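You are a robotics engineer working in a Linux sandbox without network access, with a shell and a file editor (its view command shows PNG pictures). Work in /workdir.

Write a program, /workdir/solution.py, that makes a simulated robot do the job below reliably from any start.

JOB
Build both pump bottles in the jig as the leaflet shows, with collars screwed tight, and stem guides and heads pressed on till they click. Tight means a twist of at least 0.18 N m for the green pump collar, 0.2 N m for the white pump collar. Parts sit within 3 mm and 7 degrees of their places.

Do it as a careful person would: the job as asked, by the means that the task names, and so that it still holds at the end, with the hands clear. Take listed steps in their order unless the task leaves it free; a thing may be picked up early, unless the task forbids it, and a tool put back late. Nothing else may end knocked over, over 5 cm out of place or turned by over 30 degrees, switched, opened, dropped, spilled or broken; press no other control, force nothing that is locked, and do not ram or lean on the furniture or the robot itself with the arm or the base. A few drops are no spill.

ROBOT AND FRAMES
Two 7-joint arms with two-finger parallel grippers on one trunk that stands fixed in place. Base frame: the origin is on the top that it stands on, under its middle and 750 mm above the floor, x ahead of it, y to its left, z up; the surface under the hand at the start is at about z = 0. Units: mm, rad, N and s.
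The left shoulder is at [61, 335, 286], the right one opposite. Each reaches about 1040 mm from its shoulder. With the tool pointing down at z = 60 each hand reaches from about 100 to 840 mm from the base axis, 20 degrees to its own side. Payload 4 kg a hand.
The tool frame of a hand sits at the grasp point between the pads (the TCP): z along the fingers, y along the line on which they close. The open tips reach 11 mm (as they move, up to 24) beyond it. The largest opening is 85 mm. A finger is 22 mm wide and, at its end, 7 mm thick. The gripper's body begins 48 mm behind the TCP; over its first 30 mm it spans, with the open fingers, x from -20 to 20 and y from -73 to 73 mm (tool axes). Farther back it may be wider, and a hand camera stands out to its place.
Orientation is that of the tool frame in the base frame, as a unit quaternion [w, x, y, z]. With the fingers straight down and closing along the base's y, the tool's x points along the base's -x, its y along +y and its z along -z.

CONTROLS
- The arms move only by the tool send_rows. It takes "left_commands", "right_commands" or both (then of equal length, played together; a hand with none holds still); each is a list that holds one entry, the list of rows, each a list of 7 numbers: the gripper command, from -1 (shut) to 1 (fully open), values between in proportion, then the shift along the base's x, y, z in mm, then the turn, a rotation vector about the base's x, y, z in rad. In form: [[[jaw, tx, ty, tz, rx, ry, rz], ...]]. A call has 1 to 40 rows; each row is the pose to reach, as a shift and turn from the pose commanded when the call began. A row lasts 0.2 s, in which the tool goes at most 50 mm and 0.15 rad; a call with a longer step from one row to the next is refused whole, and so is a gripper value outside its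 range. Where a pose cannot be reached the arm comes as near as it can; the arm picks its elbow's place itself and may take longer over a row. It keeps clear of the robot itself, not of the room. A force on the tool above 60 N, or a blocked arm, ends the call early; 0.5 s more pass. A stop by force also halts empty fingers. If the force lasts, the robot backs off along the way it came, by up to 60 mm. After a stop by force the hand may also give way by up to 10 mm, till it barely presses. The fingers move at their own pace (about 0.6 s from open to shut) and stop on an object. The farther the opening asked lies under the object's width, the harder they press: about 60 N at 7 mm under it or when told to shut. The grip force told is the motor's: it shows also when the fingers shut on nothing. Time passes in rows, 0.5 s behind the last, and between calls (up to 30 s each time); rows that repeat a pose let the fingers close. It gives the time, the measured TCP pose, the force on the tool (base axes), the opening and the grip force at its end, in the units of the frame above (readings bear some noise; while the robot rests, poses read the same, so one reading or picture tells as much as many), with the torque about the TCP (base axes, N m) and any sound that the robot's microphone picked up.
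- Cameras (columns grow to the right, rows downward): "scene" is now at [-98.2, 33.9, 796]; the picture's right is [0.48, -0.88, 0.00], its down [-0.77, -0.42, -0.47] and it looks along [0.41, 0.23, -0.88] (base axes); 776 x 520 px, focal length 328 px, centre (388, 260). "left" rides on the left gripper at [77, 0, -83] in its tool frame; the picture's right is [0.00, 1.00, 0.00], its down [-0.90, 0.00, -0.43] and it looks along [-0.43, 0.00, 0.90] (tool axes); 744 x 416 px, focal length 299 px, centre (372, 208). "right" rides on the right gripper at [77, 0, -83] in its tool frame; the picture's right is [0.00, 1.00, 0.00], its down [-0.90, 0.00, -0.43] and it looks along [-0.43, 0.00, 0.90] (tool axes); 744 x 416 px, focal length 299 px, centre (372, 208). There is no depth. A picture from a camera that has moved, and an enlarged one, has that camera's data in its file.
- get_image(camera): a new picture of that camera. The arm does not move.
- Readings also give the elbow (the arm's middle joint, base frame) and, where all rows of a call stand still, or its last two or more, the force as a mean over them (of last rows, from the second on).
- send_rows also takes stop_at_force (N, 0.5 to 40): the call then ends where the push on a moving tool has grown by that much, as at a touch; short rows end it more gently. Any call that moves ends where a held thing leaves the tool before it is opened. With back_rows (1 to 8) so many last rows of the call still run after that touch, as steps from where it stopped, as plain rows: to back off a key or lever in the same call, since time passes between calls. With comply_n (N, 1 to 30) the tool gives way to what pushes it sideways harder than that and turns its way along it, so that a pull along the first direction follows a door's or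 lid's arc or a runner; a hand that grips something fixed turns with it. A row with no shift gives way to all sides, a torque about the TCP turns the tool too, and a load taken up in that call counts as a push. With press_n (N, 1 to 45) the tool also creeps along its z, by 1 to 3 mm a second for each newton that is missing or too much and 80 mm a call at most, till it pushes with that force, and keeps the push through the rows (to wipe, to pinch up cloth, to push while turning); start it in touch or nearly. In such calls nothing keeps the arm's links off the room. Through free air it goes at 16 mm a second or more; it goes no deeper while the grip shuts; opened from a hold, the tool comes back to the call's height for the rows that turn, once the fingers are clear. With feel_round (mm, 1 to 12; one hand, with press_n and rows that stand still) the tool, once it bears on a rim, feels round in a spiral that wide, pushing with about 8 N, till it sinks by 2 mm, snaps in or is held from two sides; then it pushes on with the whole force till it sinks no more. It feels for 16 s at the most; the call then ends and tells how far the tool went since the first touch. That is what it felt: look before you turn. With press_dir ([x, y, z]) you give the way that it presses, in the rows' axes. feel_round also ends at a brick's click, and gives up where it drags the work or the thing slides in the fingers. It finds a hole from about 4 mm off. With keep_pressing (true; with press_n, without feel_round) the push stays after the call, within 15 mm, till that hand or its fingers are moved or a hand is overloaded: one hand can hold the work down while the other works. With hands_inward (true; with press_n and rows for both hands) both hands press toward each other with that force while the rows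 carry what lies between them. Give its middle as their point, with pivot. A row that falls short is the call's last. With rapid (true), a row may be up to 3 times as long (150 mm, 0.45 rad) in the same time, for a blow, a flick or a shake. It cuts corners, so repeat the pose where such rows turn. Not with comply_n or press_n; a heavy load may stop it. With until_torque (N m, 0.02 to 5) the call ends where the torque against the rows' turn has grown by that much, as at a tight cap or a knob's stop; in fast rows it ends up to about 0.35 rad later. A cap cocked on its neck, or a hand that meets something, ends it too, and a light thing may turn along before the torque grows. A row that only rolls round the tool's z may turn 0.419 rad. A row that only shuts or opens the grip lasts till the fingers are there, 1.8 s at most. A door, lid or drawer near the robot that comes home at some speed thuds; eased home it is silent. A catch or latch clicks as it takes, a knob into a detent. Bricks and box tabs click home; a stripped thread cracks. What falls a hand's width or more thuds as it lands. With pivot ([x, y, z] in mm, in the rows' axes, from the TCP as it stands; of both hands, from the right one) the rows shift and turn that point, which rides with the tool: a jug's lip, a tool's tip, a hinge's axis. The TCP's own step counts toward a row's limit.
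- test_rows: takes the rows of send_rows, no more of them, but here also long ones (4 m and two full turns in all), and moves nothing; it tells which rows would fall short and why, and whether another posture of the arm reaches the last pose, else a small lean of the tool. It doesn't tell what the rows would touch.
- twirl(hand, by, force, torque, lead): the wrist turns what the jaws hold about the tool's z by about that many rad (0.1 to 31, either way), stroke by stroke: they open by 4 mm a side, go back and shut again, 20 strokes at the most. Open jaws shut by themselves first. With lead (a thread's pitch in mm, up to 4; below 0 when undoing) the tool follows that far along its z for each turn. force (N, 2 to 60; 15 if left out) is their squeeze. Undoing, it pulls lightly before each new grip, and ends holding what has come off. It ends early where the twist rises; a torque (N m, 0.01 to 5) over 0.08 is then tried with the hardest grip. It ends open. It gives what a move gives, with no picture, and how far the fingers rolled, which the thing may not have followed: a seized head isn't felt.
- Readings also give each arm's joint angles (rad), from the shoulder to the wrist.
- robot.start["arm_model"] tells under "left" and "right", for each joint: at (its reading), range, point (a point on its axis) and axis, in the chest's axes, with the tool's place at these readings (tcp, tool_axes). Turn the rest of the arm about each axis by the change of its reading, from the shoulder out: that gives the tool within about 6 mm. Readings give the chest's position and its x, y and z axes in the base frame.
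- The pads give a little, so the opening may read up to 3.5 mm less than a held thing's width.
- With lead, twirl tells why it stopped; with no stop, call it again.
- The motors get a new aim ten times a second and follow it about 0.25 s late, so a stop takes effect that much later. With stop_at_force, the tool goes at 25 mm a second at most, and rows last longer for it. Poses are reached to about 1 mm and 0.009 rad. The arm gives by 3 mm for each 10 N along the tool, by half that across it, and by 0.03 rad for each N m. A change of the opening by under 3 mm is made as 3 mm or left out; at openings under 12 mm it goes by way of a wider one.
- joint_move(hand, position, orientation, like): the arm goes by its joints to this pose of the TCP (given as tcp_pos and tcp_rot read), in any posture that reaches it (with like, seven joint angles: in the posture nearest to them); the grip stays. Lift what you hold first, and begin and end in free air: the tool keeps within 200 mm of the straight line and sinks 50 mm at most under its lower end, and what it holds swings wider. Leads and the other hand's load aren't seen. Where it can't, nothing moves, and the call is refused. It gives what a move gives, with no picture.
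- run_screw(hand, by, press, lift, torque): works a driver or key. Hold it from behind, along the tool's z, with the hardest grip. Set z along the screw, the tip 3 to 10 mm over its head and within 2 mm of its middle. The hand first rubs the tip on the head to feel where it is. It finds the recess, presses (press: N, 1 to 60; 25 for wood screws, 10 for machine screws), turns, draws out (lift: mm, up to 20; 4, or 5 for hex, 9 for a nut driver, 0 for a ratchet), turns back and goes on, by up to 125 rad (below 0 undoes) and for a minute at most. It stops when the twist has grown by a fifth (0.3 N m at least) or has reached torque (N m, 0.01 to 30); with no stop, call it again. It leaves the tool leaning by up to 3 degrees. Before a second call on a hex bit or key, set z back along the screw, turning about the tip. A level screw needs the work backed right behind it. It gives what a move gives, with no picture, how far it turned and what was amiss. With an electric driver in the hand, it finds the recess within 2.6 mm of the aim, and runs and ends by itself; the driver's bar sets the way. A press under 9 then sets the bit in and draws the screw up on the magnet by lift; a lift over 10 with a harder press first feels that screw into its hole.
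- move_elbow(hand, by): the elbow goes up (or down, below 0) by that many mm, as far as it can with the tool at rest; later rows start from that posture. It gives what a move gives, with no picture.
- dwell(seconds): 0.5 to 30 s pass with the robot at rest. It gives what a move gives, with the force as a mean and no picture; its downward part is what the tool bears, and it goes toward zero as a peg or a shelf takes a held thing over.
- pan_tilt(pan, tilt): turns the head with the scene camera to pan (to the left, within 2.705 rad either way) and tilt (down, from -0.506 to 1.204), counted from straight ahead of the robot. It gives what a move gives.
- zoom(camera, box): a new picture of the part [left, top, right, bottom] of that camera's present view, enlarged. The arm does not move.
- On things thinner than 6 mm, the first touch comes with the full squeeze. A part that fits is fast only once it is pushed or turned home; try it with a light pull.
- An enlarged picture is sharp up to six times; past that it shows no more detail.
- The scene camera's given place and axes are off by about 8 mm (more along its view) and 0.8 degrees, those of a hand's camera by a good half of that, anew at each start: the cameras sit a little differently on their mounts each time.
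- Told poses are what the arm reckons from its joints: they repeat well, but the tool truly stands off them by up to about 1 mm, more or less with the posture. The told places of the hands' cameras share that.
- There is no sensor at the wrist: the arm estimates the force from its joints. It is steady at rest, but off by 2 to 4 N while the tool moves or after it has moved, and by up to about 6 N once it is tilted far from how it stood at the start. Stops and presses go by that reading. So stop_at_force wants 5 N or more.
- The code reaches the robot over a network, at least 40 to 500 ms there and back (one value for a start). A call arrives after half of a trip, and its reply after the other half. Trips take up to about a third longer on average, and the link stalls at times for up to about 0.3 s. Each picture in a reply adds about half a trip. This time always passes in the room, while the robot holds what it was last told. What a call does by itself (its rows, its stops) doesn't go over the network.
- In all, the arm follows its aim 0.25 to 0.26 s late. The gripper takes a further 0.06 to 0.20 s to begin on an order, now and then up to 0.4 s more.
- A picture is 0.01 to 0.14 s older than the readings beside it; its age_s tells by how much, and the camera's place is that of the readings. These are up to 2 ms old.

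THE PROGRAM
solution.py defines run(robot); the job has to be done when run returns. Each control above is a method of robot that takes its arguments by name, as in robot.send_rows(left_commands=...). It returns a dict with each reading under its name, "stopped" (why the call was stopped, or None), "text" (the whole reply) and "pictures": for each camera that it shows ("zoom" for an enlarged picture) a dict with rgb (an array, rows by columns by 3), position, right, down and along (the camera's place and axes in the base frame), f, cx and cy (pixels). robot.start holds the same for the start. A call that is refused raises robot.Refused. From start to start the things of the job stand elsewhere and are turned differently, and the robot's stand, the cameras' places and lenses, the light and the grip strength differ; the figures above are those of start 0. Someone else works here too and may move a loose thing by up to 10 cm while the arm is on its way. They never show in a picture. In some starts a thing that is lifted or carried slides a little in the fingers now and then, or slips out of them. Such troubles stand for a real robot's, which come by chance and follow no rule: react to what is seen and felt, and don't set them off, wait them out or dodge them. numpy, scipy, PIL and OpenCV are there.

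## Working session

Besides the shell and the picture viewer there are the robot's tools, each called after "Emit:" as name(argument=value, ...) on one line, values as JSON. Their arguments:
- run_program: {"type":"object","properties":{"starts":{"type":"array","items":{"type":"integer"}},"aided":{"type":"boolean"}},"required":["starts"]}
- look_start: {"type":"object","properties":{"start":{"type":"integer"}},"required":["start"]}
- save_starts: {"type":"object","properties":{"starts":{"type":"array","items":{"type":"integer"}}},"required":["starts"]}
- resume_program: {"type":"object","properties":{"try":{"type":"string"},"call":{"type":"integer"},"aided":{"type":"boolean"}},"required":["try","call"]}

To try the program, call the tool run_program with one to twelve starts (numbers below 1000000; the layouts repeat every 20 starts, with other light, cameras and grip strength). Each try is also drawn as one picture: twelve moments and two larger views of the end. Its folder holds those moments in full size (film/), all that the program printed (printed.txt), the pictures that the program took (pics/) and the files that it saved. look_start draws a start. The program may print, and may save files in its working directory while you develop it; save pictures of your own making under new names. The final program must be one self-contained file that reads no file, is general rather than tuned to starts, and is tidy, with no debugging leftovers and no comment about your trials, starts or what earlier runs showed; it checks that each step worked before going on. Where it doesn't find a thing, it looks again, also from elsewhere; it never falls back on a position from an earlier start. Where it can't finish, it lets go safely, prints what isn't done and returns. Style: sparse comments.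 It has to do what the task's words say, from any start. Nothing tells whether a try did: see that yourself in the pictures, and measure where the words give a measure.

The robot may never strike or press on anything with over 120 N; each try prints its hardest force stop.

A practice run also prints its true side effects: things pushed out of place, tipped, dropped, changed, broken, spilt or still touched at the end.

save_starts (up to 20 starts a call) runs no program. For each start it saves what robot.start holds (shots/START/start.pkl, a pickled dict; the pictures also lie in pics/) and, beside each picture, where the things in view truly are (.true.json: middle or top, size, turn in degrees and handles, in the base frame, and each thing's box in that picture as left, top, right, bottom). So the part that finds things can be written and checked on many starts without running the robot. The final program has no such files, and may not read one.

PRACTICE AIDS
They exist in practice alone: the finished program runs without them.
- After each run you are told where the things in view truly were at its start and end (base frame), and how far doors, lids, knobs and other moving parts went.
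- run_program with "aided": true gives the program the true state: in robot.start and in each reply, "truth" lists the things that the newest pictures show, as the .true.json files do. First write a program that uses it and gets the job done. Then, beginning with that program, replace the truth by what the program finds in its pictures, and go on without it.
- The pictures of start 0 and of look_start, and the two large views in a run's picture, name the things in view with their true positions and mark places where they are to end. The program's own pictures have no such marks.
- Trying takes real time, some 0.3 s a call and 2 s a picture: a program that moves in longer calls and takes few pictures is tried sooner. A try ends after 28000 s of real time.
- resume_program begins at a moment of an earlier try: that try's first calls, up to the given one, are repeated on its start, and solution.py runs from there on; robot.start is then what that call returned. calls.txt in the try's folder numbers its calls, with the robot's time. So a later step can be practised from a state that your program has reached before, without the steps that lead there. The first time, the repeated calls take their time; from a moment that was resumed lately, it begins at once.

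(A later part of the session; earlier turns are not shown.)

```bash
cd /workdir && cat src/a_*.py src/b_*.py
```

```text
"""Builds both pump bottles in the jig, following the leaflet."""
import copy
from contextlib import suppress
from dataclasses import dataclass
from itertools import islice

import cv2
import numpy as np
from scipy import ndimage
from scipy.optimize import least_squares
from scipy.spatial.distance import cdist
from scipy.spatial.transform import Rotation

UP = np.array([0., 0., 1.])


class Trouble(Exception):
    """A step did not go as planned."""


# ---------------------------------------------------------------- geometry

def vec(*values):
    return np.array(values, float)


def norm(v):
    return np.linalg.norm(v, axis=-1)


def unit(v):
    return v / np.maximum(norm(v), 1e-9)[..., None]


def heading(angle):
    return np.stack([np.cos(angle), np.sin(angle), 0 * np.asarray(angle)], -1)


def turn(rotvec):
    rotvec = np.asarray(rotvec, float)
    return Rotation.from_rotvec(rotvec.reshape(-1, 3)).as_matrix().reshape(rotvec.shape + (3,))


def about(axis, angle):
    return turn(np.asarray(angle, float)[..., None] * np.eye(3)[axis])


def rotvec(R):
    return Rotation.from_matrix(R).as_rotvec()


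def swing(a, b):
    """The smallest turn that takes direction a to direction b."""
    cross = np.cross(a, b)
    return turn(unit(cross + 1e-7 * vec(1, 0, 0)) * np.arctan2(norm(cross), (a * b).sum(-1))[..., None])


def lean(axis):
    return np.arccos(np.clip(axis[..., 2], -1, 1))


def wrap(angle):
    return (angle + np.pi) % (2 * np.pi) - np.pi


def grid(*axes):
    return np.stack(np.meshgrid(*axes, indexing='ij'), -1).astype(float)


def apply(R, v):
    return (R @ v[..., None])[..., 0]


def cheapest(cost, count):
    """Indices of the lowest costs; 99 and more means impossible."""
    order = np.argsort(cost, axis=None)[:count]
    return np.unravel_index(order[cost.flat[order] < 99], cost.shape)


def outside(q):
    return norm(np.maximum(q, 0)) + np.minimum(q.max(-1), 0)


class Box:
    def __init__(self, centre, R, half):
        self.centre, self.R, self.half = centre, R, vec(*half)
        self.size = norm(self.half)

    def distance(self, X):
        return outside(abs((X - self.centre) @ self.R) - self.half)

    def hides(self, eye, X):
        """Whether the box lies between the eye and each point."""
        start, ray = (eye - self.centre) @ self.R, (X - eye) @ self.R + 1e-9
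        a, b = (-self.half - start) / ray, (self.half - start) / ray
        return np.maximum(np.minimum(a, b).max(-1), 0) < np.minimum(np.maximum(a, b).min(-1), 1)


class Rod:
    """A cylinder from a to b, grown all round by pad."""

    def __init__(self, a, b, radius, pad=0.):
        self.centre, self.axis, self.half = (a + b) / 2, unit(b - a), norm(b - a) / 2
        self.radius, self.pad = radius, pad
        self.size = np.hypot(self.half, radius) + pad

    def distance(self, X):
        d = X - self.centre
        along = d @ self.axis
        across = np.sqrt(np.maximum((d * d).sum(-1) - along ** 2, 0))
        return outside(np.stack([across - self.radius, abs(along) - self.half], -1)) - self.pad


def ball(centre, radius):
    return Rod(centre, centre + UP / 1000, 0, radius)


def block(low, high):
    low, high = vec(*low), vec(*high)
    return Box((low + high) / 2, np.eye(3), (high - low) / 2)


def clearance(X, radii, solids, cap=25.):
    """Least distance of each set of spheres (..., n, 3) from the solids."""
    flat, r = X.reshape(-1, 3), np.broadcast_to(radii, X.shape[:-1]).ravel()
    least = np.full(len(flat), cap)
    square = (flat * flat).sum(1)
    for s in solids:
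        near = np.flatnonzero(square - 2 * flat @ s.centre + s.centre @ s.centre < (s.size + r + cap) ** 2)
        least[near] = np.minimum(least[near], s.distance(flat[near]) - r[near])
    return least.reshape(X.shape[:-1]).min(-1)


def tightness(room):
    """The cost of passing so near to something; the margins may be used up where there is no other way."""
    return np.maximum(14 - room, 0) / 8 + np.maximum(-room, 0) + 99 * (room < -5)


# ---------------------------------------------------------------- the arms' shape and reach

UPPER_ARM, FOREARM, HAND = 420.8, 314.4, 309.5
SHOULDER = {'left': vec(60, 330, 285.8), 'right': vec(60, -330, 285.8)}
JOINT_SIGNS = {'left': vec(-1, 1, 1, 1, 1, 1, 1), 'right': vec(1, 1, -1, 1, -1, 1, -1)}
PAD_HALF = 11.


def tip_reach(gap):
    return np.sqrt(57.15 ** 2 - (gap / 2 - 5.85) ** 2) - 32.85


def finger_points(gap):
    face = [(2.5, 0), (7.5, .2), (10, 2)] + [(x, back) for x in (4, PAD_HALF) for back in (8, 18, 28)]
    return np.array([(i * x, j * (gap / 2 + y), tip_reach(gap) - back) for x, back in face
                     for y in ((0, 7, 14) if back > 7 else (0, 3.5, 7)) for i in (-1, 1) for j in (-1, 1)])


def hand_spheres(gap):
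    """Centres in the tool frame and radii, margins included."""
    link, knuckle = vec(gap / 2 + 19, tip_reach(gap) - 48), vec(48 + gap / 12, -66 - gap / 5)
    paired = [(0, *link, 20), (0, *(link + knuckle) / 2, 21), (0, *knuckle, 23), (0, 12, -68, 25), (58, 22, -145, 31)]
    single = [(0, 0, -105, 44), (0, 0, -145, 44), (-41, 0, -92, 27), (-41, 0, -112, 27), (77, 0, -94, 30)]
    single += [(0, 0, -z, 50) for z in (190, 230, 270, HAND)]
    rows = np.array(single + paired + [(x, -y, z, r) for x, y, z, r in paired])
    return rows[:, :3], rows[:, 3]


def arm_spheres(side, elbow, wrist):
    upper = [SHOULDER[side] + f * (elbow - SHOULDER[side]) for f in (.4, .6, .8, 1)]
    lower = [elbow + f * (wrist - elbow) for f in (.25, .5, .75)]
    return np.stack(upper + lower, -2), vec(55, 55, 60, 68, 58, 50, 50)


def forward(side, u):
    """Tool place, tool axes, elbow and wrist for joint angles u."""
    upper = about(2, u[..., 0]) @ about(1, u[..., 1])
    lower = upper @ about(2, u[..., 2]) @ about(1, u[..., 3])
    R = lower @ about(2, u[..., 4]) @ about(1, u[..., 5]) @ about(2, u[..., 6] - np.pi)
    elbow = SHOULDER[side] + UPPER_ARM * upper[..., 2]
    wrist = elbow + FOREARM * lower[..., 2]
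    return wrist + HAND * R[..., 2], R, elbow, wrist


def inverse(side, p, R, swivel):
    """Joint angles with the elbow swung to the left by swivel, and the margin to the arm's limits in mm."""
    w = p - HAND * R[..., 2] - SHOULDER[side]
    d = norm(w)
    along = (d * d + UPPER_ARM ** 2 - FOREARM ** 2) / (2 * d)
    out = np.sqrt(np.maximum(UPPER_ARM ** 2 - along ** 2, 1))
    left = unit(np.cross(UP, w))
    e = along[..., None] * unit(w) + out[..., None] * (np.cos(swivel) * np.cross(unit(w), left) + np.sin(swivel) * left)
    back = np.where((unit(e[..., :2]) * unit(w[..., :2])).sum(-1) < -.3, -1, 1)
    u1, u2 = np.arctan2(back * e[..., 1], back * e[..., 0]), back * lean(unit(e))
    upper = about(2, u1) @ about(1, u2)
    f = unit(apply(upper.swapaxes(-1, -2), w - e))
    u3, u4 = np.arctan2(f[..., 1], f[..., 0]), lean(f)
    M = (upper @ about(2, u3) @ about(1, u4)).swapaxes(-1, -2) @ R @ about(2, np.pi)
    flip = np.where(abs(np.arctan2(M[..., 1, 2], M[..., 0, 2])) > 2.2, -1, 1)
    u5, u6 = np.arctan2(flip * M[..., 1, 2], flip * M[..., 0, 2]), flip * lean(M[..., 2])
    u7 = np.arctan2(flip * M[..., 2, 1], -flip * M[..., 2, 0])
    u = np.stack([u1, u2, u3, u4, u5, u6, u7], -1)
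    joints = (vec(2.6, 2.1, 2.6, 9, 2.6, 1.95, 2.9) - abs(u)).min(-1)
    return u, np.minimum.reduce([d - 246, 730 - d, 100 * joints, 100 * (abs(u6) - .2)])


def awkwardness(u):
    """Grows where the arm winds itself up or leans back over its shoulder."""
    return np.maximum(abs(u[..., [0, 2, 4]]) - vec(1.4, .9, 1.3), 0).sum(-1) + 2 * np.maximum(-u[..., 1], 0)


def finger_boxes(p, R, gap):
    """What the fingers hide from their own camera."""
    tip = tip_reach(gap)
    blocks = [((gap / 2 + 3.5, tip - 20), (PAD_HALF + .4, 3.9, 20.4)), ((gap / 2 + 10, tip - 28), (PAD_HALF, 5, 22)),
              ((gap / 2 + 22, tip - 55), (17, 22, 22))]
    return [Box(p + R @ vec(0, side * y, z), R, half) for (y, z), half in blocks for side in (-1, 1)]


# ---------------------------------------------------------------- pictures

class View:
    """A picture with its camera's corrected place and axes."""

    def __init__(self, picture, cast=np.zeros(3)):
        self.rgb = np.asarray(picture['rgb'])
        self.height, self.width = self.rgb.shape[:2]
        self.f = picture['f']
        self.middle = vec(picture['cx'] - .5, picture['cy'] - .5)
        axes = np.stack([picture['right'], picture['down'], picture['along']], 1)
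        self.told = vec(*picture['position']), Rotation.from_matrix(axes).as_matrix()
        self.eye, self.axes = self.told
        self.cast, self.hand, self.screens = cast, None, []

    def correct(self, correction):
        place, axes = self.told
        self.eye, self.axes = place + axes @ correction[:3], axes @ turn(correction[3:] / 100)

    def project(self, X):
        q = (X - self.eye) @ self.axes
        return q[..., :2] / np.maximum(q[..., 2:], 1) * self.f + self.middle

    def scale(self, X):
        """Pixels to the millimetre at X."""
        return self.f / np.maximum((X - self.eye) @ self.axes[:, 2], 1)

    def rays(self, uv):
        return np.concatenate([(uv - self.middle) / self.f, np.ones(uv.shape[:-1] + (1,))], -1) @ self.axes.T

    def on_plane(self, uv, z):
        ray = self.rays(uv)
        return self.eye + ray * ((z - self.eye[2]) / ray[..., 2:])

    def shows(self, uv, border=3):
        return ((uv > border) & (uv < vec(self.width, self.height) - 1 - border)).all(-1)

    def rectified(self, X):
        return sample(self.rgb, self.project(X)).astype(np.float32)


def sample(image, uv):
    flat = uv.reshape(-1, 2).astype(np.float32)
    count = len(flat)
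    flat = np.pad(flat, ((0, -count % 512), (0, 0))).reshape(-1, 512, 2)
    values = cv2.remap(image, flat, None, cv2.INTER_LINEAR, borderMode=cv2.BORDER_REPLICATE)
    return values.reshape(-1, *image.shape[2:])[:count].reshape(uv.shape[:-1] + image.shape[2:])


def tones(rgb):
    """Log brightness, redness and blueness."""
    r, g, b = np.moveaxis(np.log(rgb.astype(np.float32) + 8), -1, 0)
    return np.stack([(r + g + b) / 3, r - g, b - g], -1)


def strongest(values, offsets):
    """Where each row of values peaks, between the samples, and how high; the ends do not count."""
    rows, index = np.arange(len(values)), values[:, 1:-1].argmax(1) + 1
    a, b, c = (values[rows, index + k] for k in (-1, 0, 1))
    place = index + np.clip(.5 * (a - c) / np.minimum(a - 2 * b + c, -1e-9), -1, 1)
    return np.interp(place, np.arange(len(offsets)), offsets), b * (b >= np.maximum(a, c))


def bright_edge(view, X, toward, reach):
    """Pixels near the points X where the picture turns brighter toward the given side, and which points have one."""
    offsets = np.linspace(-reach, reach, 61)
    bright = view.rectified(X[:, None] + toward[:, None] * offsets[:, None]).sum(-1)
    shift, strength = strongest(ndimage.gaussian_filter1d(bright, 3, axis=1, order=1, mode='nearest'), offsets)
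    uv = view.project(X + toward * shift[:, None])
    return uv, view.shows(uv) & (strength > .5 * np.median(strength))


# ---------------------------------------------------------------- the jig and the room round it

JIG_TOP, RING_RADIUS, SOCKET_SPACING = 32., 40., 94.


def find_rings(view, centre, reach, step):
    """Rough centres of the blue and the orange ring, or None."""
    span = np.arange(-reach, reach, step)
    X = grid(centre[0] + span, centre[1] + span, [JIG_TOP])[:, :, 0]
    rgb = view.rectified(X)
    blue = (rgb[..., 2] - rgb[..., 0]) / (rgb.sum(-1) + 30) * view.shows(view.project(X))
    radius = norm(grid(*[np.arange(-(48 // step), 48 // step + 1) * step] * 2))
    band, round_it = (abs(radius - 36.5) < 3), (abs(radius - 44) < 2.5) | (abs(radius - 29.5) < 2)
    kernel = (band / band.sum() - round_it / round_it.sum()).astype(np.float32)
    response = cv2.filter2D(blue.astype(np.float32), -1, kernel)

    def peaks(r):
        at = np.argwhere((r == ndimage.maximum_filter(r, 7)) & (r > .025))
        return [(r[i, j], X[i, j]) for i, j in at]
    pairs = [(min(a, b), A, B) for a, A in peaks(response) for b, B in peaks(-response)
             if abs(norm(A - B) - SOCKET_SPACING) < 13]
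    return np.array(max(pairs, key=lambda pair: pair[0])[1:]) if pairs else None


def ring_edge(view, centre):
    """Pixels on the outer edge of a coloured ring."""
    rays = heading(np.linspace(0, 2 * np.pi, 90, endpoint=False))
    uv, found = bright_edge(view, centre + RING_RADIUS * rays, rays, 5.)
    return uv[found]


def pad_misfit(view, gap):
    """Finds two sharp edges on each fingertip; returns a function that tells how far off the camera sees them."""
    p, R = view.hand
    rows = [(side * (gap / 2 + 1.35), z, side, 0) for side in (-1, 1) for z in np.linspace(8, 34, 12)]
    rows += [(side * (gap / 2 + y), 37.4, 0, 1) for side in (-1, 1) for y in np.linspace(2.7, 5.7, 10)]
    X = p + np.array([(PAD_HALF, y, tip_reach(gap) - z) for y, z, _, _ in rows]) @ R.T
    toward = np.array([(0, y, z) for _, _, y, z in rows]) @ R.T
    uv, found = bright_edge(view, X, toward, 2.5)

    def misfit(correction):
        view.correct(correction)
        return 8 * ((view.eye - X) * unit(np.cross(view.rays(uv), np.cross(toward, R[:, 0])))).sum(1)[found]
    return misfit


def fit_rings(views, edges, rough, correction=None, more=lambda correction: []):
    """Socket centres from the rings' edges; without a correction given, the camera's is fitted too."""
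    blue, orange = rough

    def sockets(x):
        return vec(x[0], x[1], JIG_TOP) + np.outer([.5, -.5], SOCKET_SPACING * heading(x[2]))

    def misfit(x):
        parts = [[4 * (x[3] - RING_RADIUS)]]
        if correction is None:
            parts += [x[4:] / vec(8, 8, 12, 1, 1, 1), more(x[4:])]
        for view, rings in zip(views, edges):
            view.correct(x[4:] if correction is None else correction)
            parts += [norm(view.on_plane(uv, JIG_TOP) - c) - x[3] for uv, c in zip(rings, sockets(x))]
        return np.concatenate(parts)
    x = np.r_[(blue + orange)[:2] / 2, np.arctan2(*(blue - orange)[1::-1]), RING_RADIUS, np.zeros(6 * (correction is None))]
    for scale in (2., .5):
        x = least_squares(misfit, x, loss='soft_l1', f_scale=scale).x
    return sockets(x), x[4:], np.median(abs(misfit(x)))


def best_border(view, score, origins, directions, length):
    """Of the given lines on the table, the one across which score rises most (toward the line's left)."""
    along = np.linspace(*length, 60)[:, None]
    best = -np.inf, None, None
    for direction in directions:
        left = np.cross(UP, direction)
        line = origins[:, None, None] + (along * direction)[:, None] + vec(-11, -5, 5, 11)[:, None] * left
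        values = score(tones(view.rectified(line)))
        rise = np.maximum(values[..., 2:].min(-1) - values[..., :2].max(-1), 0).mean(1)
        rise = ndimage.gaussian_filter1d(rise, 1.5)
        best = max(best, (rise.max(), origins[rise.argmax()], left), key=lambda b: b[0])
    return best


def room_borders(view, jig):
    """The foot lines of the wall and of the leaflet, each as a point and the way into it."""
    def not_wood(t):
        return 1 - np.clip((t[..., 1] - t[..., 2] - .3) / .2, 0, 1)
    foot = vec(jig[0], jig[1], 0)
    wall = best_border(view, not_wood, foot + np.outer(np.arange(250, 600, 2), [0, 1, 0]),
                       heading(np.radians(np.arange(-4, 5))), (100, 480))
    leaflet = best_border(view, lambda t: not_wood(t) * (t[..., 0] > 4.2), foot + np.outer(np.arange(150, 450, 2), [1, 0, 0]),
                          heading(np.radians(np.arange(-110, -69, 2))), (-90, 230))
    return wall, leaflet
```

```bash
cd /workdir && cat src/c_*.py
```

```text
# ---------------------------------------------------------------- the parts

CIRCLE = heading(np.linspace(0, 2 * np.pi, 48, endpoint=False))


def lathe(*profile):
    """Points of a convex solid of revolution, from pairs of height and radius."""
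    return np.concatenate([r * CIRCLE + z * UP for z, r in profile])


@dataclass
class Hold:
    """Where the fingers go on a part; heights count from the end that is away from the hand."""
    width: float
    levels: tuple       # how far down the fingers may come, the best first
    top: float          # how far up the part has that width
    slants: tuple       # of the hand against the part's axis


@dataclass(eq=False)
class Kind:
    """A shape in its own frame: the origin at its foot, z along its axis, x along a spout."""
    name: str
    pieces: list        # convex, for its outline
    rods: list          # from, to and radius, for keeping clear of it
    hold: Hold          # from the top, for putting it in
    entry: float        # its foot's height over the table where it may first touch the pump,
    rest: float         # where it is put down
    seat: float         # and where it ends
    heel: Hold = None   # from the foot, for turning it over
    mouth: float = 0.   # the radii of its openings, at the top and at the foot
    cavity: float = 0.
    poses: tuple = ()   # which way is up when it has fallen over

    def __post_init__(self):
        self.height, self.width = max(piece[:, 2].max() for piece in self.pieces), self.hold and self.hold.width


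SPOUT = np.array([(x, side * y, z) for x, y, low, high in ((8, 8.3, 18.5, 21), (17, 5.3, 18, 21.5), (36.8, 2.5, 17.2, 20))
                  for side in (-1, 1) for z in (low, high)])
SPHERE = [(4.4 - 4.4 * np.cos(a), 4.4 * np.sin(a)) for a in np.linspace(.2, np.pi - .2, 9)]
SQUARE, ANY = (0, .2), (0, .25, .5, .8, 1.08, 1.32, 1.57)
SIDE = vec(1, 0, 0)

BOTTLE = Kind('bottle', [lathe((0, 26), (3, 29), (88, 29), (95, 26.5), (100, 21), (104, 12)), lathe((104, 12), (122, 12))],
              [(0, 94, 29), (94, 103, 24), (103, 122, 12)], Hold(24, (106.5, 110), 122, ANY[:5]), 36, 8, 8,
              heel=Hold(58, (55, 70), 119, ANY), mouth=12, poses=(SIDE,))
CHAMBER = Kind('chamber', [lathe((0, 3), (57, 3)), lathe((57, 4.2), (62.5, 4.2)), lathe((62.5, 4.2), (72, 9.8), (126, 9.8)),
                           lathe((113, 12), (116, 12))], [(0, 62, 4), (62, 126, 9.8), (113, 116, 12)],
               Hold(19.6, (117.5,), 126, ANY[:5]), 70, 17, 17,
               heel=Hold(19.6, (28, 20), 54, ANY), mouth=8.2, poses=(vec(1, 0, .04),))
BALL = Kind('ball', [lathe(*SPHERE)], [(0, 8.8, 4.4)], Hold(8.8, (2,), 8.8, (0, .3, .6)), 146, 84.6, 84.6)
SPRING = Kind('spring', [lathe((.5, 6.8), (29.5, 6.8))], [(0, 30, 6.8)], Hold(13.6, (15, 18, 12, 8.5), 30, ANY), 146, 90, 90,
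              poses=(SIDE,))
PISTON = Kind('piston', [lathe((0, 4), (45, 4)), lathe((6, 7.8), (16.5, 7.8)), lathe((45, 3.2), (54, 3.2))],
              [(0, 54, 4), (6, 16.5, 7.8)], Hold(8, (31.5, 35, 26, 20), 45, ANY), 145, 114, 114,
              heel=Hold(15.6, (32, 36), 48, ANY), mouth=2, poses=(vec(1, 0, -.12),))
COLLAR = Kind('collar', [lathe((0, 14.65), (17, 14.65), (18.5, 13.5))], [(0, 18.5, 14.6)],
              Hold(29.1, (6, 9.5), 17, SQUARE), 146, 121, 114.5,
              heel=Hold(29.1, (10.5,), 18.5, ANY), mouth=10.3, cavity=13, poses=(SIDE, -UP))
GUIDE = Kind('guide', [lathe((0, 11.8), (11, 11.8), (12, 10.9))], [(0, 12, 11.8)], Hold(23.6, (4, 6), 11.5, SQUARE), 171, 135, 134,
             heel=Hold(23.6, (6,), 12, ANY), mouth=4.4, cavity=10, poses=(SIDE, -UP))
HEAD = Kind('head', [lathe((0, 5.4), (8.5, 5.4)), lathe((8.5, 10.8), (18, 10.8)), lathe((18.4, 12.2), (21, 11.1), (22, 6)),
                     SPOUT[:8], SPOUT[4:]], [(0, 8.5, 5.4), (8.5, 22, 12)], Hold(24, (11, 14.5), 21, SQUARE), 171, 166, 159.5,
            heel=Hold(10.8, (15,), 22, ANY), cavity=3.1, poses=(vec(-.26, .95, .16), vec(-.26, -.95, .16), -UP))
SOCKET = Kind('socket', [lathe((0, RING_RADIUS))], [], None, 0, JIG_TOP, JIG_TOP)
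ORDER = BOTTLE, CHAMBER, BALL, SPRING, PISTON, COLLAR, GUIDE, HEAD
RACK_TOP, CHAMBER_BARE, NECK, MOUTH = 128., 113., 130., 143.
BOARD_TOP, BALL_FOOT, HEAD_FOOT, CHAMBER_FOOT = 6., 13.1, 12., 15.


class Part:
    """A part, or a guess at one; its outline counts only from the height bare upward."""

    def __init__(self, kind, colour, foot=np.zeros(3), R=np.eye(3), bare=0.):
        self.kind, self.colour, self.foot, self.R, self.bare = kind, colour, foot, R, bare
        self.score = 0.

    def __str__(self):
        return f'{self.colour} {self.kind.name}' if self.colour in ('blue', 'brown', 'green', 'white') else self.kind.name

    def at(self, height):
        return self.foot + height * self.R[:, 2]

    def middle(self):
        return self.at((self.kind.height + self.bare) / 2)

    def points(self):
        P = np.concatenate(self.kind.pieces)
        return self.foot + P[P[:, 2] >= self.bare] @ self.R.T

    def lowest(self):
        return self.foot[2] + (np.concatenate(self.kind.pieces) @ self.R[2]).min()

    def solids(self):
        rods = [Rod(self.at(low), self.at(high), r) for low, high, r in self.kind.rods]
        if self.kind is HEAD:
            rods.append(Rod(self.at(19), self.at(18) + 37 * self.R[:, 0], 4.5))
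        return rods

    def spheres(self):
        rows = [(*self.at(h), r + 2) for low, high, r in self.kind.rods for h in np.linspace(low + r / 2, high, 2 + int((high - low) / 25))]
        rows = np.array(rows + [(*self.at(19) + 28 * self.R[:, 0], 11)] * (self.kind is HEAD))
        return rows[:, :3], rows[:, 3]

    def carried(self, p, R):
        """A copy, taken from the frame at p with axes R into the outer one."""
        return Part(self.kind, self.colour, p + R @ self.foot, R @ self.R)

    def flipped(self):
        return Part(self.kind, self.colour, self.at(self.kind.height), self.R @ about(0, np.pi))

    def settlings(self):
        """The turns that would bring it to each of the attitudes in which it rests on a level."""
        roll = np.eye(3) if self.kind is HEAD else about(2, np.arctan2(self.R[2, 1], self.R[2, 0]))
        return rotvec(swing(unit(np.array([UP, *self.kind.poses])) @ (self.R @ roll).T, UP))

    def screens(self):
        """Boxes that stand for it where it hides something."""
        boxes = [Box(self.at((low + high) / 2), self.R, (.9 * r, .9 * r, (high - low) / 2)) for low, high, r in self.kind.rods]
        return boxes + ([Box(self.at(19) + 23 * self.R[:, 0], self.R, (14, 6, 3))] if self.kind is HEAD else [])

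    def outline(self, view, screens=()):
        """Points on its visible outline, their pixels, outward normals, and which of them rim an opening."""
        clouds = [self.foot + piece @ self.R.T for piece in self.kind.pieces]
        above = (view.eye - self.foot) @ self.R[:, 2]
        if self.kind.mouth and above > self.kind.height + 30:
            clouds.append(self.at(self.kind.height) + self.kind.mouth * CIRCLE @ self.R.T)
        elif self.kind.cavity and above < -30:
            clouds.append(self.foot + self.kind.cavity * CIRCLE @ self.R.T)
        hulls = []
        for X in clouds:
            uv = view.project(X)
            order = cv2.convexHull(uv.astype(np.float32), returnPoints=False)[:, 0]
            order = np.r_[order, order[0]]
            step = np.diff(uv[order], axis=0)
            hulls.append((X[order], uv[order], unit(step[:, ::-1] * vec(1, -1)), np.r_[0, np.cumsum(norm(step))]))
        scale, rows = view.scale(self.middle()), []
        spacing = scale * (1 + (self.kind.height - self.bare) / 50)
        for k, (X, uv, normals, run) in enumerate(hulls):
            at = np.arange(spacing / 2, run[-1], spacing)
            edge = np.searchsorted(run, at) - 1
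            share = ((at - run[edge]) / np.diff(run)[edge])[:, None]
            points = X[edge] + share * (X[edge + 1] - X[edge])
            pixels, inner = view.project(points), k == len(self.kind.pieces)
            keep = (points - self.foot) @ self.R[:, 2] >= self.bare - .1
            for j, (_, corners, outward, _) in enumerate(hulls[:len(self.kind.pieces)]):
                if j != k and not inner:
                    keep &= (pixels @ outward.T - (corners[:-1] * outward).sum(1)).max(1) > .4 * scale
            rows.append((points[keep], pixels[keep], normals[edge][keep], np.full(keep.sum(), inner)))
        X, uv, n, inner = (np.concatenate(column) for column in zip(*rows))
        keep = view.shows(uv, 1.5 * scale)
        beside = X + .7 * n @ view.axes[:, :2].T
        for screen in (*view.screens, *screens):
            if norm(np.cross(screen.centre - view.eye, unit(self.middle() - view.eye))) < screen.size + self.kind.height / 2 + 30:
                keep &= ~screen.hides(view.eye, beside)
        return X[keep], uv[keep], n[keep], inner[keep]
```

```bash
cd /workdir && cat src/d_*.py
```

```text
# ---------------------------------------------------------------- matching parts to pictures

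def ramp(values, zero, one):
    return np.clip((values - zero) / (one - zero), 0, 1)


def blurred(image, sigma):
    return cv2.GaussianBlur(image, (0, 0), max(sigma, .6))


def closed(image, reach):
    return cv2.morphologyEx(image, cv2.MORPH_CLOSE, np.ones((2 * int(reach) + 1,) * 2, np.uint8))


def develop(view, X):
    """Adds a view's tones, and maps of how well each pixel suits each colour of part near X."""
    scale = min(view.scale(X), 30)
    view.tones = (tones(blurred(view.rgb.astype(np.float32), .1 * scale)) - view.cast).astype(np.float32)
    bright, red, blue = np.moveaxis(blurred(view.tones, .4 * scale), -1, 0)
    warm = red - blue
    green = ramp(-red - blue, .03, .11) * ramp(warm, .1, -.1)
    board = warm[(warm > -.36) & (warm < -.17) & (green < .1)]
    board = np.median(board) if board.size > warm.size / 20 else -.27
    light = view.tones[..., 0]
    ripple = blurred(abs(light - cv2.medianBlur(np.uint8(light * 40), 2 * int(1.5 * scale + .5) + 1) / np.float32(40)), 1.2 * scale)

    def paler(zero, one):
        return ramp(warm, board + zero, board + one) * ramp(warm, .35, .15) * (1 - green)
    pale = paler(.04, .1)
    white = np.maximum(pale, closed(pale, 7 * scale) * paler(.02, .06))
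    steel = closed(paler(-.03, .03), 1.8 * scale) * ramp(ripple, .016, .032)
    wood = np.median(bright[warm > .4]) if (warm > .4).any() else 0
    view.maps = {'green': green, 'white': white, 'cream': pale, 'steel': steel, 'blue': ramp(warm, -.3, -.42),
                 'brown': ramp(warm, -.1, .1) * ramp(bright - wood, .1, .4), 'not wood': ramp(warm, .35, .05)}
    return view


def find_edges(view, part, uv, normals, inner, reach, fine):
    """How far outward of each outline pixel the picture's edge lies (mm), and how plain it is (0 to 1)."""
    scale = view.scale(part.middle())
    blur = max(.8 / scale, reach / 7) if fine else max(reach / 5, 1 / scale)
    step = blur / 1.5
    offsets = np.arange(-round(reach / step) - 3, round(reach / step) + 4) * step
    line = uv[:, None] + normals[:, None] * scale * offsets[:, None]
    slope = 3.8 * ndimage.gaussian_filter1d(sample(view.tones if fine else view.maps[part.colour], line), 1.5, 1, 1, mode='nearest')
    response = np.tanh(norm(slope * vec(1, 3, 3)) / .6) if fine else -slope * ~inner[:, None]
    shift, _ = strongest(response * np.exp(-.7 * (offsets / reach) ** 2), offsets)
    at = np.clip(np.round((shift - offsets[0]) / step).astype(int), 0, len(offsets) - 1)
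    return shift, ramp(response[np.arange(len(uv)), at], .1, .6)


def moved(part, change):
    """A copy shifted by change[:3] and turned about its middle by change[3:]."""
    new, R, middle = copy.copy(part), turn(change[3:]), part.middle()
    new.foot, new.R = middle + change[:3] + R @ (part.foot - middle), R @ part.R
    return new


def difference(part, other):
    """The change that takes other to part; a roll about a round part's axis does not count."""
    R = part.R @ other.R.T if part.kind is HEAD else swing(other.R[:, 2], part.R[:, 2])
    return np.r_[part.middle() - other.middle(), rotvec(R)]


def leeway(shift, tilt, roll=None, axes=np.eye(3)):
    """The stiffness that holds a fit near a guess which may be off by these spreads along and about the axes."""
    spread = np.r_[np.broadcast_to(shift, 3), np.broadcast_to(tilt, 2), roll or np.max(tilt)]
    frame = np.kron(np.eye(2), axes)
    return frame @ np.diag(spread ** -2.) @ frame.T


FREE = leeway(30, 2.)
COARSE, FINE = (6, 6, 4, 4, 3, 2.5, 2), (1.5, 1.2, 1, .8, .8)


def fit(guess, views, screens=(), stiffness=FREE, coarse=COARSE, fine=FINE):
    """Moves a guess till its outline lies on the edges in the views."""
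    part = guess
    if guess.kind is SPRING and coarse:
        coarse, fine = (*coarse, 2, 2, 2), ()
    if guess.kind is BOTTLE:
        coarse, fine = (), (*(1.5 * reach for reach in coarse), *fine)
    for k, reach in enumerate((*coarse, *fine)):
        A, b = stiffness + leeway(2 * reach, .1 * reach), -stiffness @ difference(part, guess)
        for view in views:
            X, uv, normals, inner = part.outline(view, screens)
            if len(X) < 5:
                continue
            shift, weight = find_edges(view, part, uv, normals, inner, reach, k >= len(coarse))
            weight = weight / (1 + (2 * shift / reach) ** 2) * (8 / reach) ** 2 / 10
            across = np.c_[normals, -(normals * (uv - view.middle)).sum(1) / view.f] @ view.axes.T
            J = np.c_[across, np.cross(X - part.middle(), across)]
            A, b = A + (J.T * weight) @ J, b + J.T @ (weight * shift)
        part = moved(part, np.linalg.solve(A, b))
        if part.kind is not HEAD:
            part.R = swing(guess.R[:, 2], part.R[:, 2]) @ guess.R
    return part


def edge_scores(parts, views, screens, changes):
    """For many small changes of the parts' poses at once, how well their outlines lie on edges (0 to 1)."""
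    total, count = 0, 1e-9
    for view in views:
        scale = view.scale(parts[0].middle())
        smooth = blurred(view.tones, .2 * scale)
        for part in parts:
            X, _, normals, _ = part.outline(view, screens)
            if len(X):
                uv = view.project(part.middle() + changes[:, None, :3] + (X - part.middle()) @ turn(changes[:, 3:]).swapaxes(1, 2))
                step = normals * max(.4 * scale, 1)
                contrast = norm((sample(smooth, uv + step) - sample(smooth, uv - step)) * vec(1, 3, 3))
                total, count = total + np.tanh(contrast / .3).sum(1), count + len(X)
    return total / count + np.zeros(len(changes))


def level_shift(parts, views, screens, reach, doubt=.001):
    """The level shift that lays the parts' outlines best on edges, and how well they lie there."""
    shift = np.zeros(6)
    for span in (np.arange(-reach, reach + .1, .4), np.linspace(-.4, .4, 9)):
        changes = shift + grid(span, span, *[[0]] * 4).reshape(-1, 6)
        scores = edge_scores(parts, views, screens, changes)
        shift = changes[np.argmax(scores - doubt * norm(changes) ** 2)]
    return shift[:3], scores.max()


def relocated(part, views, screens):
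    """Where a part in a pump is seen to be, and how well its outline lies there."""
    ways = np.zeros((1, 6))
    if part.kind is HEAD:
        ways = np.outer(np.arange(-8, 9), vec(0, 0, 0, 0, 0, .04))
    span = np.arange(-3, 3.1, .5)
    changes = (grid(span, span, np.arange(-3, 6.1, 1.), *[[0]] * 3).reshape(-1, 1, 6) + ways).reshape(-1, 6)
    scores = edge_scores([part], views, screens, changes)
    best = changes[np.argmax(scores - .006 * norm(changes))]
    return fit(moved(part, best), views, screens, leeway(1, .02, .05), ()), scores.max()


def glint(kind, view, axis):
    """How bright a chamber's dark floor is where a ball or a spring would cover it, against the wall round it."""
    def rings(*radii):
        return view.rectified(vec(*axis, SPRING.seat) + np.multiply.outer(radii, CIRCLE)).mean()
    return (rings(3.2, 3.6, 4) if kind is BALL else rings(5.7, 6.1, 6.5, 6.9, 7.3)) / rings(9, 9.5)


def in_hand(expected, view):
    """Where a held part is; it can only have slid or turned along the pads."""
    if expected.kind is SPRING:     # its coils give edges wherever it is
        return expected
    R = view.hand[1]
    x, z, pitch = grid(np.arange(-3, 3.1, .5), np.arange(-8, 8.1, .5), np.arange(-10, 11) * .03 * (expected.kind is not BALL)).reshape(-1, 3).T
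    changes = np.c_[np.outer(x, R[:, 0]) + np.outer(z, R[:, 2]), np.outer(pitch, R[:, 1])]
    scores = edge_scores([expected], [view], (), changes)
    best = np.argmax(scores - .012 * abs(x) - .008 * abs(z) - .25 * abs(pitch))
    slid = scores[best] > scores[(abs(x) < 1.1) & (abs(z) < 1.1) & (abs(pitch) < .04)].max() + .08
    guess = moved(expected, changes[best] * slid)
    part = fit(guess, [view], (), leeway(vec(1, .4, 1.5) if slid else vec(.3, .3, .3), vec(.004, .04 if slid else .006), .02, R), (), (1.5, 1, .8, .8))
    note('   in hand', slid, np.r_[x[best], z[best], pitch[best]], round(scores[best], 2), difference(part, expected) @ np.kron(np.eye(2), R))  #dbg
    return part


def support(part, views, screens=()):
    """For each view, how well the part's colour fills its outline and ends there, and how many points tell."""
    scores, counts = [], []
    for view in views:
        X, uv, normals, inner = part.outline(view, screens)
        uv, out = uv[~inner], normals[~inner] * view.scale(part.middle())
        values = sample(view.maps[part.colour], uv[:, None] + out[:, None] * vec(-2.5, -1.2, 1.3, 2.5)[:, None]) if len(uv) else np.zeros((1, 4))
        scores.append(np.maximum(values[:, :2].mean(1) - values[:, 2:].mean(1), 0).mean())
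        counts.append(len(uv))
    return vec(*scores), vec(*counts)


def sharpness(part, views, screens=()):
    """For each view, the share of the outline that lies on an edge."""
    shares = []
    for view in views:
        X, uv, normals, inner = part.outline(view, screens)
        shift, weight = find_edges(view, part, uv, normals, inner, 1.5, True) if len(uv) else (np.zeros(1), np.zeros(1))
        shares.append((weight * ramp(abs(shift), 1, .4)).mean())
    return vec(*shares)


def sparkle(view, X):
    """How much brighter than round it the picture gets within a ball's breadth of each point."""
    uv, scale = view.project(X)[..., None, :], view.scale(X)[..., None, None]
    disc = np.concatenate([radius * CIRCLE[::step] for radius, step in ((.6, 12), (1.4, 6), (2.1, 4), (2.8, 3))])
    within, round_it = (sample(view.tones[..., 0], uv + scale * offsets[:, :2]) for offsets in (disc, 6.8 * CIRCLE[::3]))
    return within.max(-1) - np.sort(round_it, -1)[..., -4]


def rating(part, views, screens=()):
    """From 0 to 1, how well the views bear a part out."""
    scores, counts = support(part, views, screens)
    if part.kind is BALL:
        scores = ramp(vec(*[sparkle(view, part.middle()) for view in views]), .05, .55)
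    elif part.kind is BOTTLE:
        X = part.middle() + .6 * (part.points() - part.middle())
        scores = ramp(vec(*[sample(view.maps[part.colour], view.project(X)).mean() for view in views]), 0, .3)
        scores = scores * sharpness(part, views, screens)
    elif part.kind is not SPRING:
        scores = np.sqrt(scores * sharpness(part, views, screens))
    weights = ramp(counts / max(counts.max(), 1 if part.kind is BALL else 30), .15, .6)
    return scores @ weights / max(weights.sum(), min(len(views), 2))


# ---------------------------------------------------------------- searching a space for parts

VOXEL = 2.


def hull(views, colour, X):
    """How far the views agree that each point has the colour."""
    values = []
    for view in views:
        uv = view.project(X)
        values.append(np.where(view.shows(uv), sample(view.maps[colour], uv), np.float32(2)))
    values = np.sort(values, 0)
    return np.where(values[1] < 2, (values[0] + values[1]) / 2, 0)


def attitudes(kind, steepest):
    rings = [(0, 1), (.4, 6), (.8, 12), (1.2, 16), (1.57, 16), (2.2, 8), (3.1, 1)]
    axes = np.array([heading(2 * np.pi * k / count) * np.sin(slant) + UP * np.cos(slant)
                     for slant, count in rings if slant <= steepest for k in range(count)])
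    rolls = about(2, ALL_ROUND if kind is HEAD else [0])
    return (swing(UP, axes)[:, None] @ rolls).reshape(-1, 3, 3)


def toppled(kind):
    """The attitudes in which a part lies when it has fallen over."""
    return (about(2, np.arange(32) * np.pi / 16)[:, None] @ swing(unit(np.array(kind.poses)), UP)).reshape(-1, 3, 3)


def stencil(model):
    """Points in a part and points just round it, from its middle, and their weights."""
    X = model.middle() + np.random.default_rng(0).uniform(-1, 1, (60000, 3)) * max(model.kind.height - model.bare, 64) * .65
    X, hollow = X[X[:, 2] > model.bare], model.kind.mouth * (model.kind is COLLAR)
    depth = clearance(X[:, None], 0, model.solids())
    within, round_it = X[(depth < -.5) & (norm(X[:, :2]) > hollow)][:40], X[(depth > 2.5) & (depth < 5.5)][:60]
    return np.r_[within, round_it] - model.middle(), np.r_[np.ones(len(within)) / len(within), -np.ones(len(round_it)) / len(round_it)]


def candidates(model, volume, low, turns, count):
    """The poses at which a part's shape best suits a volume of its colour, well apart from each other."""
    points, weights = stencil(model)
    border = int(norm(points).max() / VOXEL) + 2
    padded = np.pad(volume, border).astype(np.float32)
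    strides = np.array(padded.strides) // padded.itemsize
    places = 2 * np.argwhere(ndimage.maximum_filter(volume, 11 if model.kind is COLLAR else 3)[::2, ::2, ::2] > .45)
    if not len(places):
        return
    at = (places + border) @ strides
    scores = np.array([padded.ravel()[at[:, None] + np.round(points @ R.T / VOXEL).astype(int) @ strides] @ weights for R in turns])
    for _ in range(count):
        k, i = np.unravel_index(scores.argmax(), scores.shape)
        if scores[k, i] < .15:
            return
        yield Part(model.kind, model.colour, low + VOXEL * places[i] - turns[k] @ model.middle(), turns[k], model.bare)
        pointer = turns[:, :, 0 if model.kind is HEAD else 2]
        alike = pointer @ pointer[k] > (-2 if model.kind is SPRING else .5)
        scores[np.ix_(alike, norm(places - places[i]) * VOXEL < max(13, model.kind.width * .8))] = 0


def at_rest(part, views, screens):
    """The poses near a fitted part's in which it would stand or lie exactly on a level."""
    levels = vec(0, BOARD_TOP, JIG_TOP, *{HEAD: [HEAD_FOOT], CHAMBER: [CHAMBER_FOOT]}.get(part.kind, []))
    for settling in part.settlings():
        if norm(settling) < .6:
            guess = fit(moved(part, np.r_[0, 0, 0, settling]), views, screens, leeway(3, .002, .3), coarse=(2,))
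            for rise in levels - guess.lowest():
                if abs(rise) < (8 if part.kind is BOTTLE else 5):
                    yield fit(moved(guess, vec(0, 0, rise, 0, 0, 0)), views, screens, leeway(vec(3, 3, .02), .001, .3), coarse=(2,))


def refined(part, views, screens):
    """A closer fit of a part whose height and tilt are known fairly well."""
    exact = norm(part.settlings()).min() < .01
    stiffness = leeway(vec(4, 4, .02 if exact else 1), .001 if exact else .06, .15)
    if part.kind is SPRING:
        return fit(part, views, screens, stiffness)
    return fit(moved(part, np.r_[level_shift([part], views, screens, 5)[0], 0, 0, 0]), views, screens, stiffness, ())


def overlap(part, other):
    return clearance(np.array([part.at(h) for h in np.linspace(part.bare, part.kind.height, 7)[1:-1]]), 0, other.solids()) < 2


def search(wanted, views, low, high, solids, screens, tumbled):
    """Yields what might be the wanted parts (models at the origin) in a box of space, each with a score."""
    X = grid(*[np.arange(a, b, VOXEL) for a, b in zip(low, high)]).astype(np.float32)
    volumes = {}
    for model in {str(model): model for model in wanted}.values():
        if model.colour not in volumes:
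            volume = volumes[model.colour] = hull(views, model.colour, X)
            volume[volume > 0] *= clearance(X[volume > 0][:, None], 0, solids, 4) > 1.5
        kind, volume, whole = model.kind, volumes[model.colour], Part(model.kind, model.colour)
        guesses = [*candidates(model, volume, low, attitudes(kind, 0), 6)]
        if tumbled or kind in (SPRING, PISTON):
            guesses += candidates(whole, volume, low, attitudes(kind, 3.2 if tumbled else 1.6), 8)
        elif kind in (COLLAR, GUIDE, HEAD):
            guesses += [moved(guess, np.r_[0, 0, 0, .4 * way]) for guess in guesses[:2] for way in CIRCLE[::8]]
        lying = [fit(guess, views, screens, leeway(30, .01, 2.)) for guess in candidates(whole, volume, low, toppled(kind), 6 * tumbled)]
        free = [fit(guess, views, screens) for guess in guesses + lying]
        for part in free + [pose for part in free + lying for pose in at_rest(part, views, screens)]:
            part.score = rating(part, views, screens) - (part in free) * (.07 + .1 * (norm(part.settlings()).min() < .15))
            yield part


def ball_scores(views, X, screens):
    """How plainly each point sparkles in the two views that show it least."""
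    values = []
    for view in views:
        shown = view.shows(view.project(X), 12) & ~np.any([screen.hides(view.eye, X) for screen in (*view.screens, *screens)], 0)
        values.append(np.where(shown, sparkle(view, X), 9))
    values = np.sort(values, 0)
    return np.where(values[1] < 9, np.minimum((values[0] + values[1]) / 2, 2 * values[0] + .1), 0)
```

```bash
cd /workdir && cat src/e_*.py
```

```text
# ---------------------------------------------------------------- one arm and its camera

CAMERA_PLACE = vec(76.5, 0, -83)
TOOL_DOWN = np.diag([-1., 1., -1.])
PARKED = vec(0, -.42, 0, 1.35, 0, .95, 0)
SWIVELS = 0., -.45, .45
ALL_ROUND = np.arange(16) * np.pi / 8


class Arm:
    """One hand; p and R are the pose that it is commanded to."""

    def __init__(self, robot, side, readings):
        self.robot, self.side, self.readings = robot, side, readings
        self.opening, self.failed = self.gap, []
        self.held, self.hold, self.grip_height = None, None, 0.
        self.resync()
        picture = robot.start['pictures'][side]
        self.mount = self.R.T @ View(picture).axes
        self.lens = picture['f'], vec(picture['cx'], picture['cy'])
        self.correction, self.cast = np.zeros(6), np.zeros(3)
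        self.first_view, self.first_gap = self.view(picture), self.gap

    @property
    def gap(self):
        return float(self.read('finger_gap'))

    def read(self, name):
        return np.array(self.readings[f'{self.side}_{name}'], float)

    def joints(self):
        return self.read('joint angles') * JOINT_SIGNS[self.side]

    def measured(self):
        return self.read('tcp_pos'), Rotation.from_quat(np.roll(self.read('tcp_rot'), -1)).as_matrix()

    def resync(self):
        self.p, self.R = self.measured()

    def call(self, control, **arguments):
        reply = getattr(self.robot, control)(**arguments)
        self.readings.update(reply)
        return reply

    def rows(self, steps, **options):
        """Sends rows of shift and turn; returns the reply."""
        jaw = float(np.clip(self.opening / 42.5 - 1, -1, 1))
        reply = self.call('send_rows', **{self.side + '_commands': [[[jaw, *map(float, s)] for s in steps]]}, **options)
        if reply['stopped'] or 'press_n' in options:
            self.resync()
        else:
            self.p, self.R = self.p + steps[-1][:3], turn(steps[-1][3:]) @ self.R
        return reply

    def line(self, p, R=None, step=40., **options):
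        """Goes straight to a pose; returns why it stopped short, if it did."""
        change = np.r_[p - self.p, np.zeros(3) if R is None else rotvec(R @ self.R.T)]
        count = int(np.clip(np.ceil(max(norm(change[:3]) / step, norm(change[3:]) / .12)), 1, 39))
        return self.rows(np.outer(np.minimum(np.arange(1, count + 2) / count, 1), change), **options)['stopped']

    def move(self, p, R=None):
        """Goes straight through free air."""
        stopped = self.line(p, R, 30.)
        if stopped or norm(self.read('tcp_pos') - p) > 6:
            self.resync()
            raise Trouble(f"the {self.side} hand did not get through ({stopped or 'it fell short'})")

    def touch(self, p, step):
        """Goes straight on, slowly, till it meets something; returns whether it did."""
        start, R, way = self.p, self.R, unit(p - self.p)
        if not self.line(p, step=step, stop_at_force=7):
            return False
        self.p, self.R = start + way * ((self.p - start) @ way), R
        return True

    def wobble(self, point):
        """Presses lightly while the tool rocks round a point."""
        turns, lever = np.r_[.06 * heading(np.arange(9) * np.pi / 3), np.zeros((2, 3))], point - self.p
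        self.rows(np.c_[lever - turn(turns) @ lever, turns], press_n=6, press_dir=[0, 0, -1])

    def grip(self, opening):
        self.opening = opening
        self.rows(np.zeros((2, 6)))

    def ease(self):
        """Rises till the hand bears on nothing."""
        for _ in range(5):
            push = self.read('ft_force')[2]
            if push < 4:
                break
            self.line(self.p + .3 * push * UP)

    def clasp(self, part, hold):
        """Shuts the fingers on a part, which squares it between them."""
        self.grip(hold.width - 8.5 if hold is BOTTLE.heel else 0)
        p, R = self.measured()
        held = part.carried(-R.T @ p, R.T)
        squared = rotvec(swing(held.R[:, 2], unit(held.R[:, 2] * vec(1, 0, 1))))
        self.held, self.hold = moved(held, np.r_[0, -held.middle()[1], 0, squared]), hold
        self.grip_height = self.grasp()[0][2]
        note('   gap', self.gap, self.read('grasp_force'), held.middle())  #dbg

    def holds(self):
        return self.held is not None and abs(self.gap - self.hold.width) < 3.5

    def holding(self):
        """The held part where it is now."""
        if not self.holds():
            raise Trouble(f'the {self.held} is not between the fingers')
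        return self.held.carried(*self.measured())

    def grasp(self):
        """The tool's place and axes in the held part's frame."""
        return -self.held.R.T @ self.held.foot, self.held.R.T

    def pose_for(self, foot, axes):
        """The tool's pose that gives the held part this foot and these axes; a round part keeps its roll."""
        R = axes @ self.held.R.T if self.held.kind is HEAD else swing(self.R @ self.held.R[:, 2], axes[:, 2]) @ self.R
        return foot - R @ self.held.foot, R

    def release(self):
        """Lets go of the held part and returns it."""
        self.ease()
        part, self.held = self.holding(), None
        self.grip(self.hold.width + 10)
        return part

    def jump(self, p, R, u):
        """Goes by the joints, to the posture nearest to u."""
        quaternion = np.roll(Rotation.from_matrix(R).as_quat(), 1)
        reply = self.call('joint_move', hand=self.side, position=p.tolist(), orientation=quaternion.tolist(),
                          like=(u * JOINT_SIGNS[self.side]).tolist())
        self.p, self.R = p, R
        if reply['stopped']:
            self.resync()
            raise Trouble(f"the {self.side} arm was stopped on its way ({reply['stopped']})")

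    def look(self, X):
        """An enlarged picture that takes in the points X."""
        f, middle = self.lens
        q = (X - self.p - self.R @ CAMERA_PLACE) @ self.R @ self.mount
        uv = np.clip(q[:, :2] / np.maximum(q[:, 2:], 1) * f + middle, 0, 2 * middle)
        half = middle * np.clip((np.ptp(uv, axis=0) / 2 / middle).max(), 1 / 6, 1)
        centre = np.clip((uv.min(0) + uv.max(0)) / 2, half, 2 * middle - half)
        reply = self.call('zoom', camera=self.side, box=np.r_[centre - half, centre + half].tolist())
        return self.view(reply['pictures']['zoom'])

    def view(self, picture):
        view = View(picture, cast=self.cast)
        p, R = self.read('tcp_pos'), view.axes @ self.mount.T
        view.hand, view.told = (p, R), (p + R @ CAMERA_PLACE, view.axes)
        view.screens = finger_boxes(p, R, self.gap)
        view.correct(self.correction)
        view.index = len(self.robot.log) - 1  #dbg
        return view

    def spheres(self, p, R, elbow, wrist, gap, load=None):
        """The hand, the arm and a load as spheres, for each pose."""
        hand, radii = hand_spheres(gap)
        if load:
            hand, radii = (np.concatenate(pair) for pair in zip((hand, radii), load.spheres()))
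        links, link_radii = arm_spheres(self.side, elbow, wrist)
        return np.concatenate([p[..., None, :] + hand @ R.swapaxes(-1, -2), links], -2), np.r_[radii, link_radii]

    def solids(self):
        wrist = self.p - HAND * self.R[:, 2]
        X, radii = self.spheres(self.p, self.R, self.read('elbow'), wrist, self.gap, self.held)
        return [ball(x, r + 10) for x, r in zip(X, radii)] + [ball(self.p, self.gap / 2 + 25)]

    def postures(self, p, R, gap, solids, swivels=SWIVELS):
        """For each swivel and pose: joint angles, the margin to the arm's limits and the room round hand and arm."""
        results = []
        for swivel in swivels:
            u, margin = inverse(self.side, p, R, swivel)
            room = np.full(len(p), -1.)
            ok = margin > 0
            if ok.any():
                room[ok] = clearance(*self.spheres(*forward(self.side, u[ok]), gap), solids)
            results.append((u, margin, room))
        return [np.array(column) for column in zip(*results)]

    def all_paths(self, stops, R, gap, solids, swivels=SWIVELS):
        """For each swivel and each straight path through stops (count, n, 3): the postures along it, and its cost."""
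        stops = np.concatenate([stops[:1]] + [[(a + b) / 2, b] for a, b in zip(stops, stops[1:])])
        shape = len(swivels), *stops.shape[:2]
        u, margin, room = self.postures(stops.reshape(-1, 3), np.tile(R, (len(stops), 1, 1)), gap, solids, swivels)
        u, margin, room = u.reshape(*shape, 7), margin.reshape(shape).min(1), room.reshape(shape).min(1)
        return u, (awkwardness(u).max(1) + .5 * np.abs(swivels)[:, None] + np.maximum(20 - margin, 0) / 10 + tightness(room)
                   + 99 * ((margin < 2) | (abs(np.diff(u, axis=1)).max((1, 3)) > .9)))

    def paths(self, stops, R, gap, solids):
        """The best first posture for each path, and its cost."""
        u, cost = self.all_paths(stops, R, gap, solids)
        return u[cost.argmin(0), 0, np.arange(len(R))], cost.min(0)

    def room_on_way(self, stops, solids):
        """By how much the swings through these postures are roomier than they need be."""
        u = np.concatenate([a + np.linspace(0, 1, 25)[:, None] * (b - a) for a, b in zip(stops, stops[1:])])
        p, R, elbow, wrist = forward(self.side, u)
        tips = p[:, None] + finger_points(self.gap) @ R.swapaxes(-1, -2)
        room = np.minimum(clearance(*self.spheres(p, R, elbow, wrist, self.gap, self.held), solids),
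                          clearance(tips, 5, solids))
        return room.min() - min(14, room[0] - 2, max(room[-1], -6) - 2)

    def routes(self, start, end, solids):
        """The free ways between two postures, as lists of postures to pass; the direct one first."""
        def toward_park(u, share):
            return u + share * (np.r_[PARKED[:6], u[6]] - u)
        middle = (start + end) / 2
        detours = np.random.default_rng(0).normal(size=(150, 7)) * np.outer(np.linspace(.05, .5, 150), [1, 1, 0, 1, 0, 1, 0])
        ways = [[]] + [[u] for u in middle + detours if .4 < u[3] < 2.4 and abs(u[5]) < 1.9]
        ways += [[toward_park(start, share), toward_park(end, share)] for share in (.15, .3, .6)] + [[toward_park(middle, 1)]]
        narrow = []
        for way in ways:
            room = self.room_on_way([start, *way, end], solids)
            if room >= 0:
                yield way
            elif room > -10:
                narrow.append((room, way))
        yield from (way for _, way in sorted(narrow, key=lambda pair: -pair[0]))

    def travel(self, p, R, u, solids):
        """Goes by the joints to a pose; returns False if there is no way."""
        for _ in range(3):
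            start = self.joints()
            for way in islice(self.routes(start, u, solids), 12):
                try:
                    for via in way:
                        self.jump(*forward(self.side, via)[:2], via)
                    self.jump(p, R, u)
                    return True
                except self.robot.Refused as refusal:
                    note('refused', refusal)  #dbg
                    if abs(self.joints() - start).max() > .01:
                        break
            else:
                break
        return False

    def parked(self):
        return abs(self.joints() - PARKED)[:6].max() < .2

    def park(self, solids):
        u = np.r_[PARKED[:6], np.clip(self.joints()[6], -2, 2)]
        if self.parked() or self.travel(*forward(self.side, u)[:2], u, solids):
            return
        self.line(self.p + 80 * UP * (self.p[2] < 400))
        if not self.travel(*forward(self.side, u)[:2], u, solids):
            raise Trouble(f'the {self.side} arm cannot get out of the way')

    def vantage(self, target, distance, side, rolls, solids, slants=(2, 15, 28, 40)):
        """Brings the camera to look at a target from about the given side (a unit vector), with about one of the rolls."""
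        azimuths = np.arange(12 if any(slants) else 1) * np.pi / 6
        azimuth, slant, roll = grid(azimuths, np.radians(slants), ALL_ROUND).reshape(-1, 3).T
        out = heading(azimuth) * np.sin(slant)[:, None] + UP * np.cos(slant)[:, None]
        R = swing(UP, out) @ about(2, roll) @ np.diag([1., -1., -1.]) @ about(0, -.22) @ self.mount.T
        p = target + distance * out - R @ (CAMERA_PLACE + self.mount @ self.correction[:3])
        u, margin, room = self.postures(p, R, self.gap, solids)
        cost = (3 * norm(out - side) + abs(wrap(np.subtract.outer(roll, rolls))).min(1) + .15 * abs(u - self.joints()).max(-1)
                + awkwardness(u) + .3 * np.abs(SWIVELS)[:, None] + 99 * ((margin < 12) | (room < 15)))
        for k, i in zip(*cheapest(cost, 30)):
            if self.travel(p[i], R[i], u[k, i], solids):
                return
        raise Trouble(f'the {self.side} camera cannot get a view')
```

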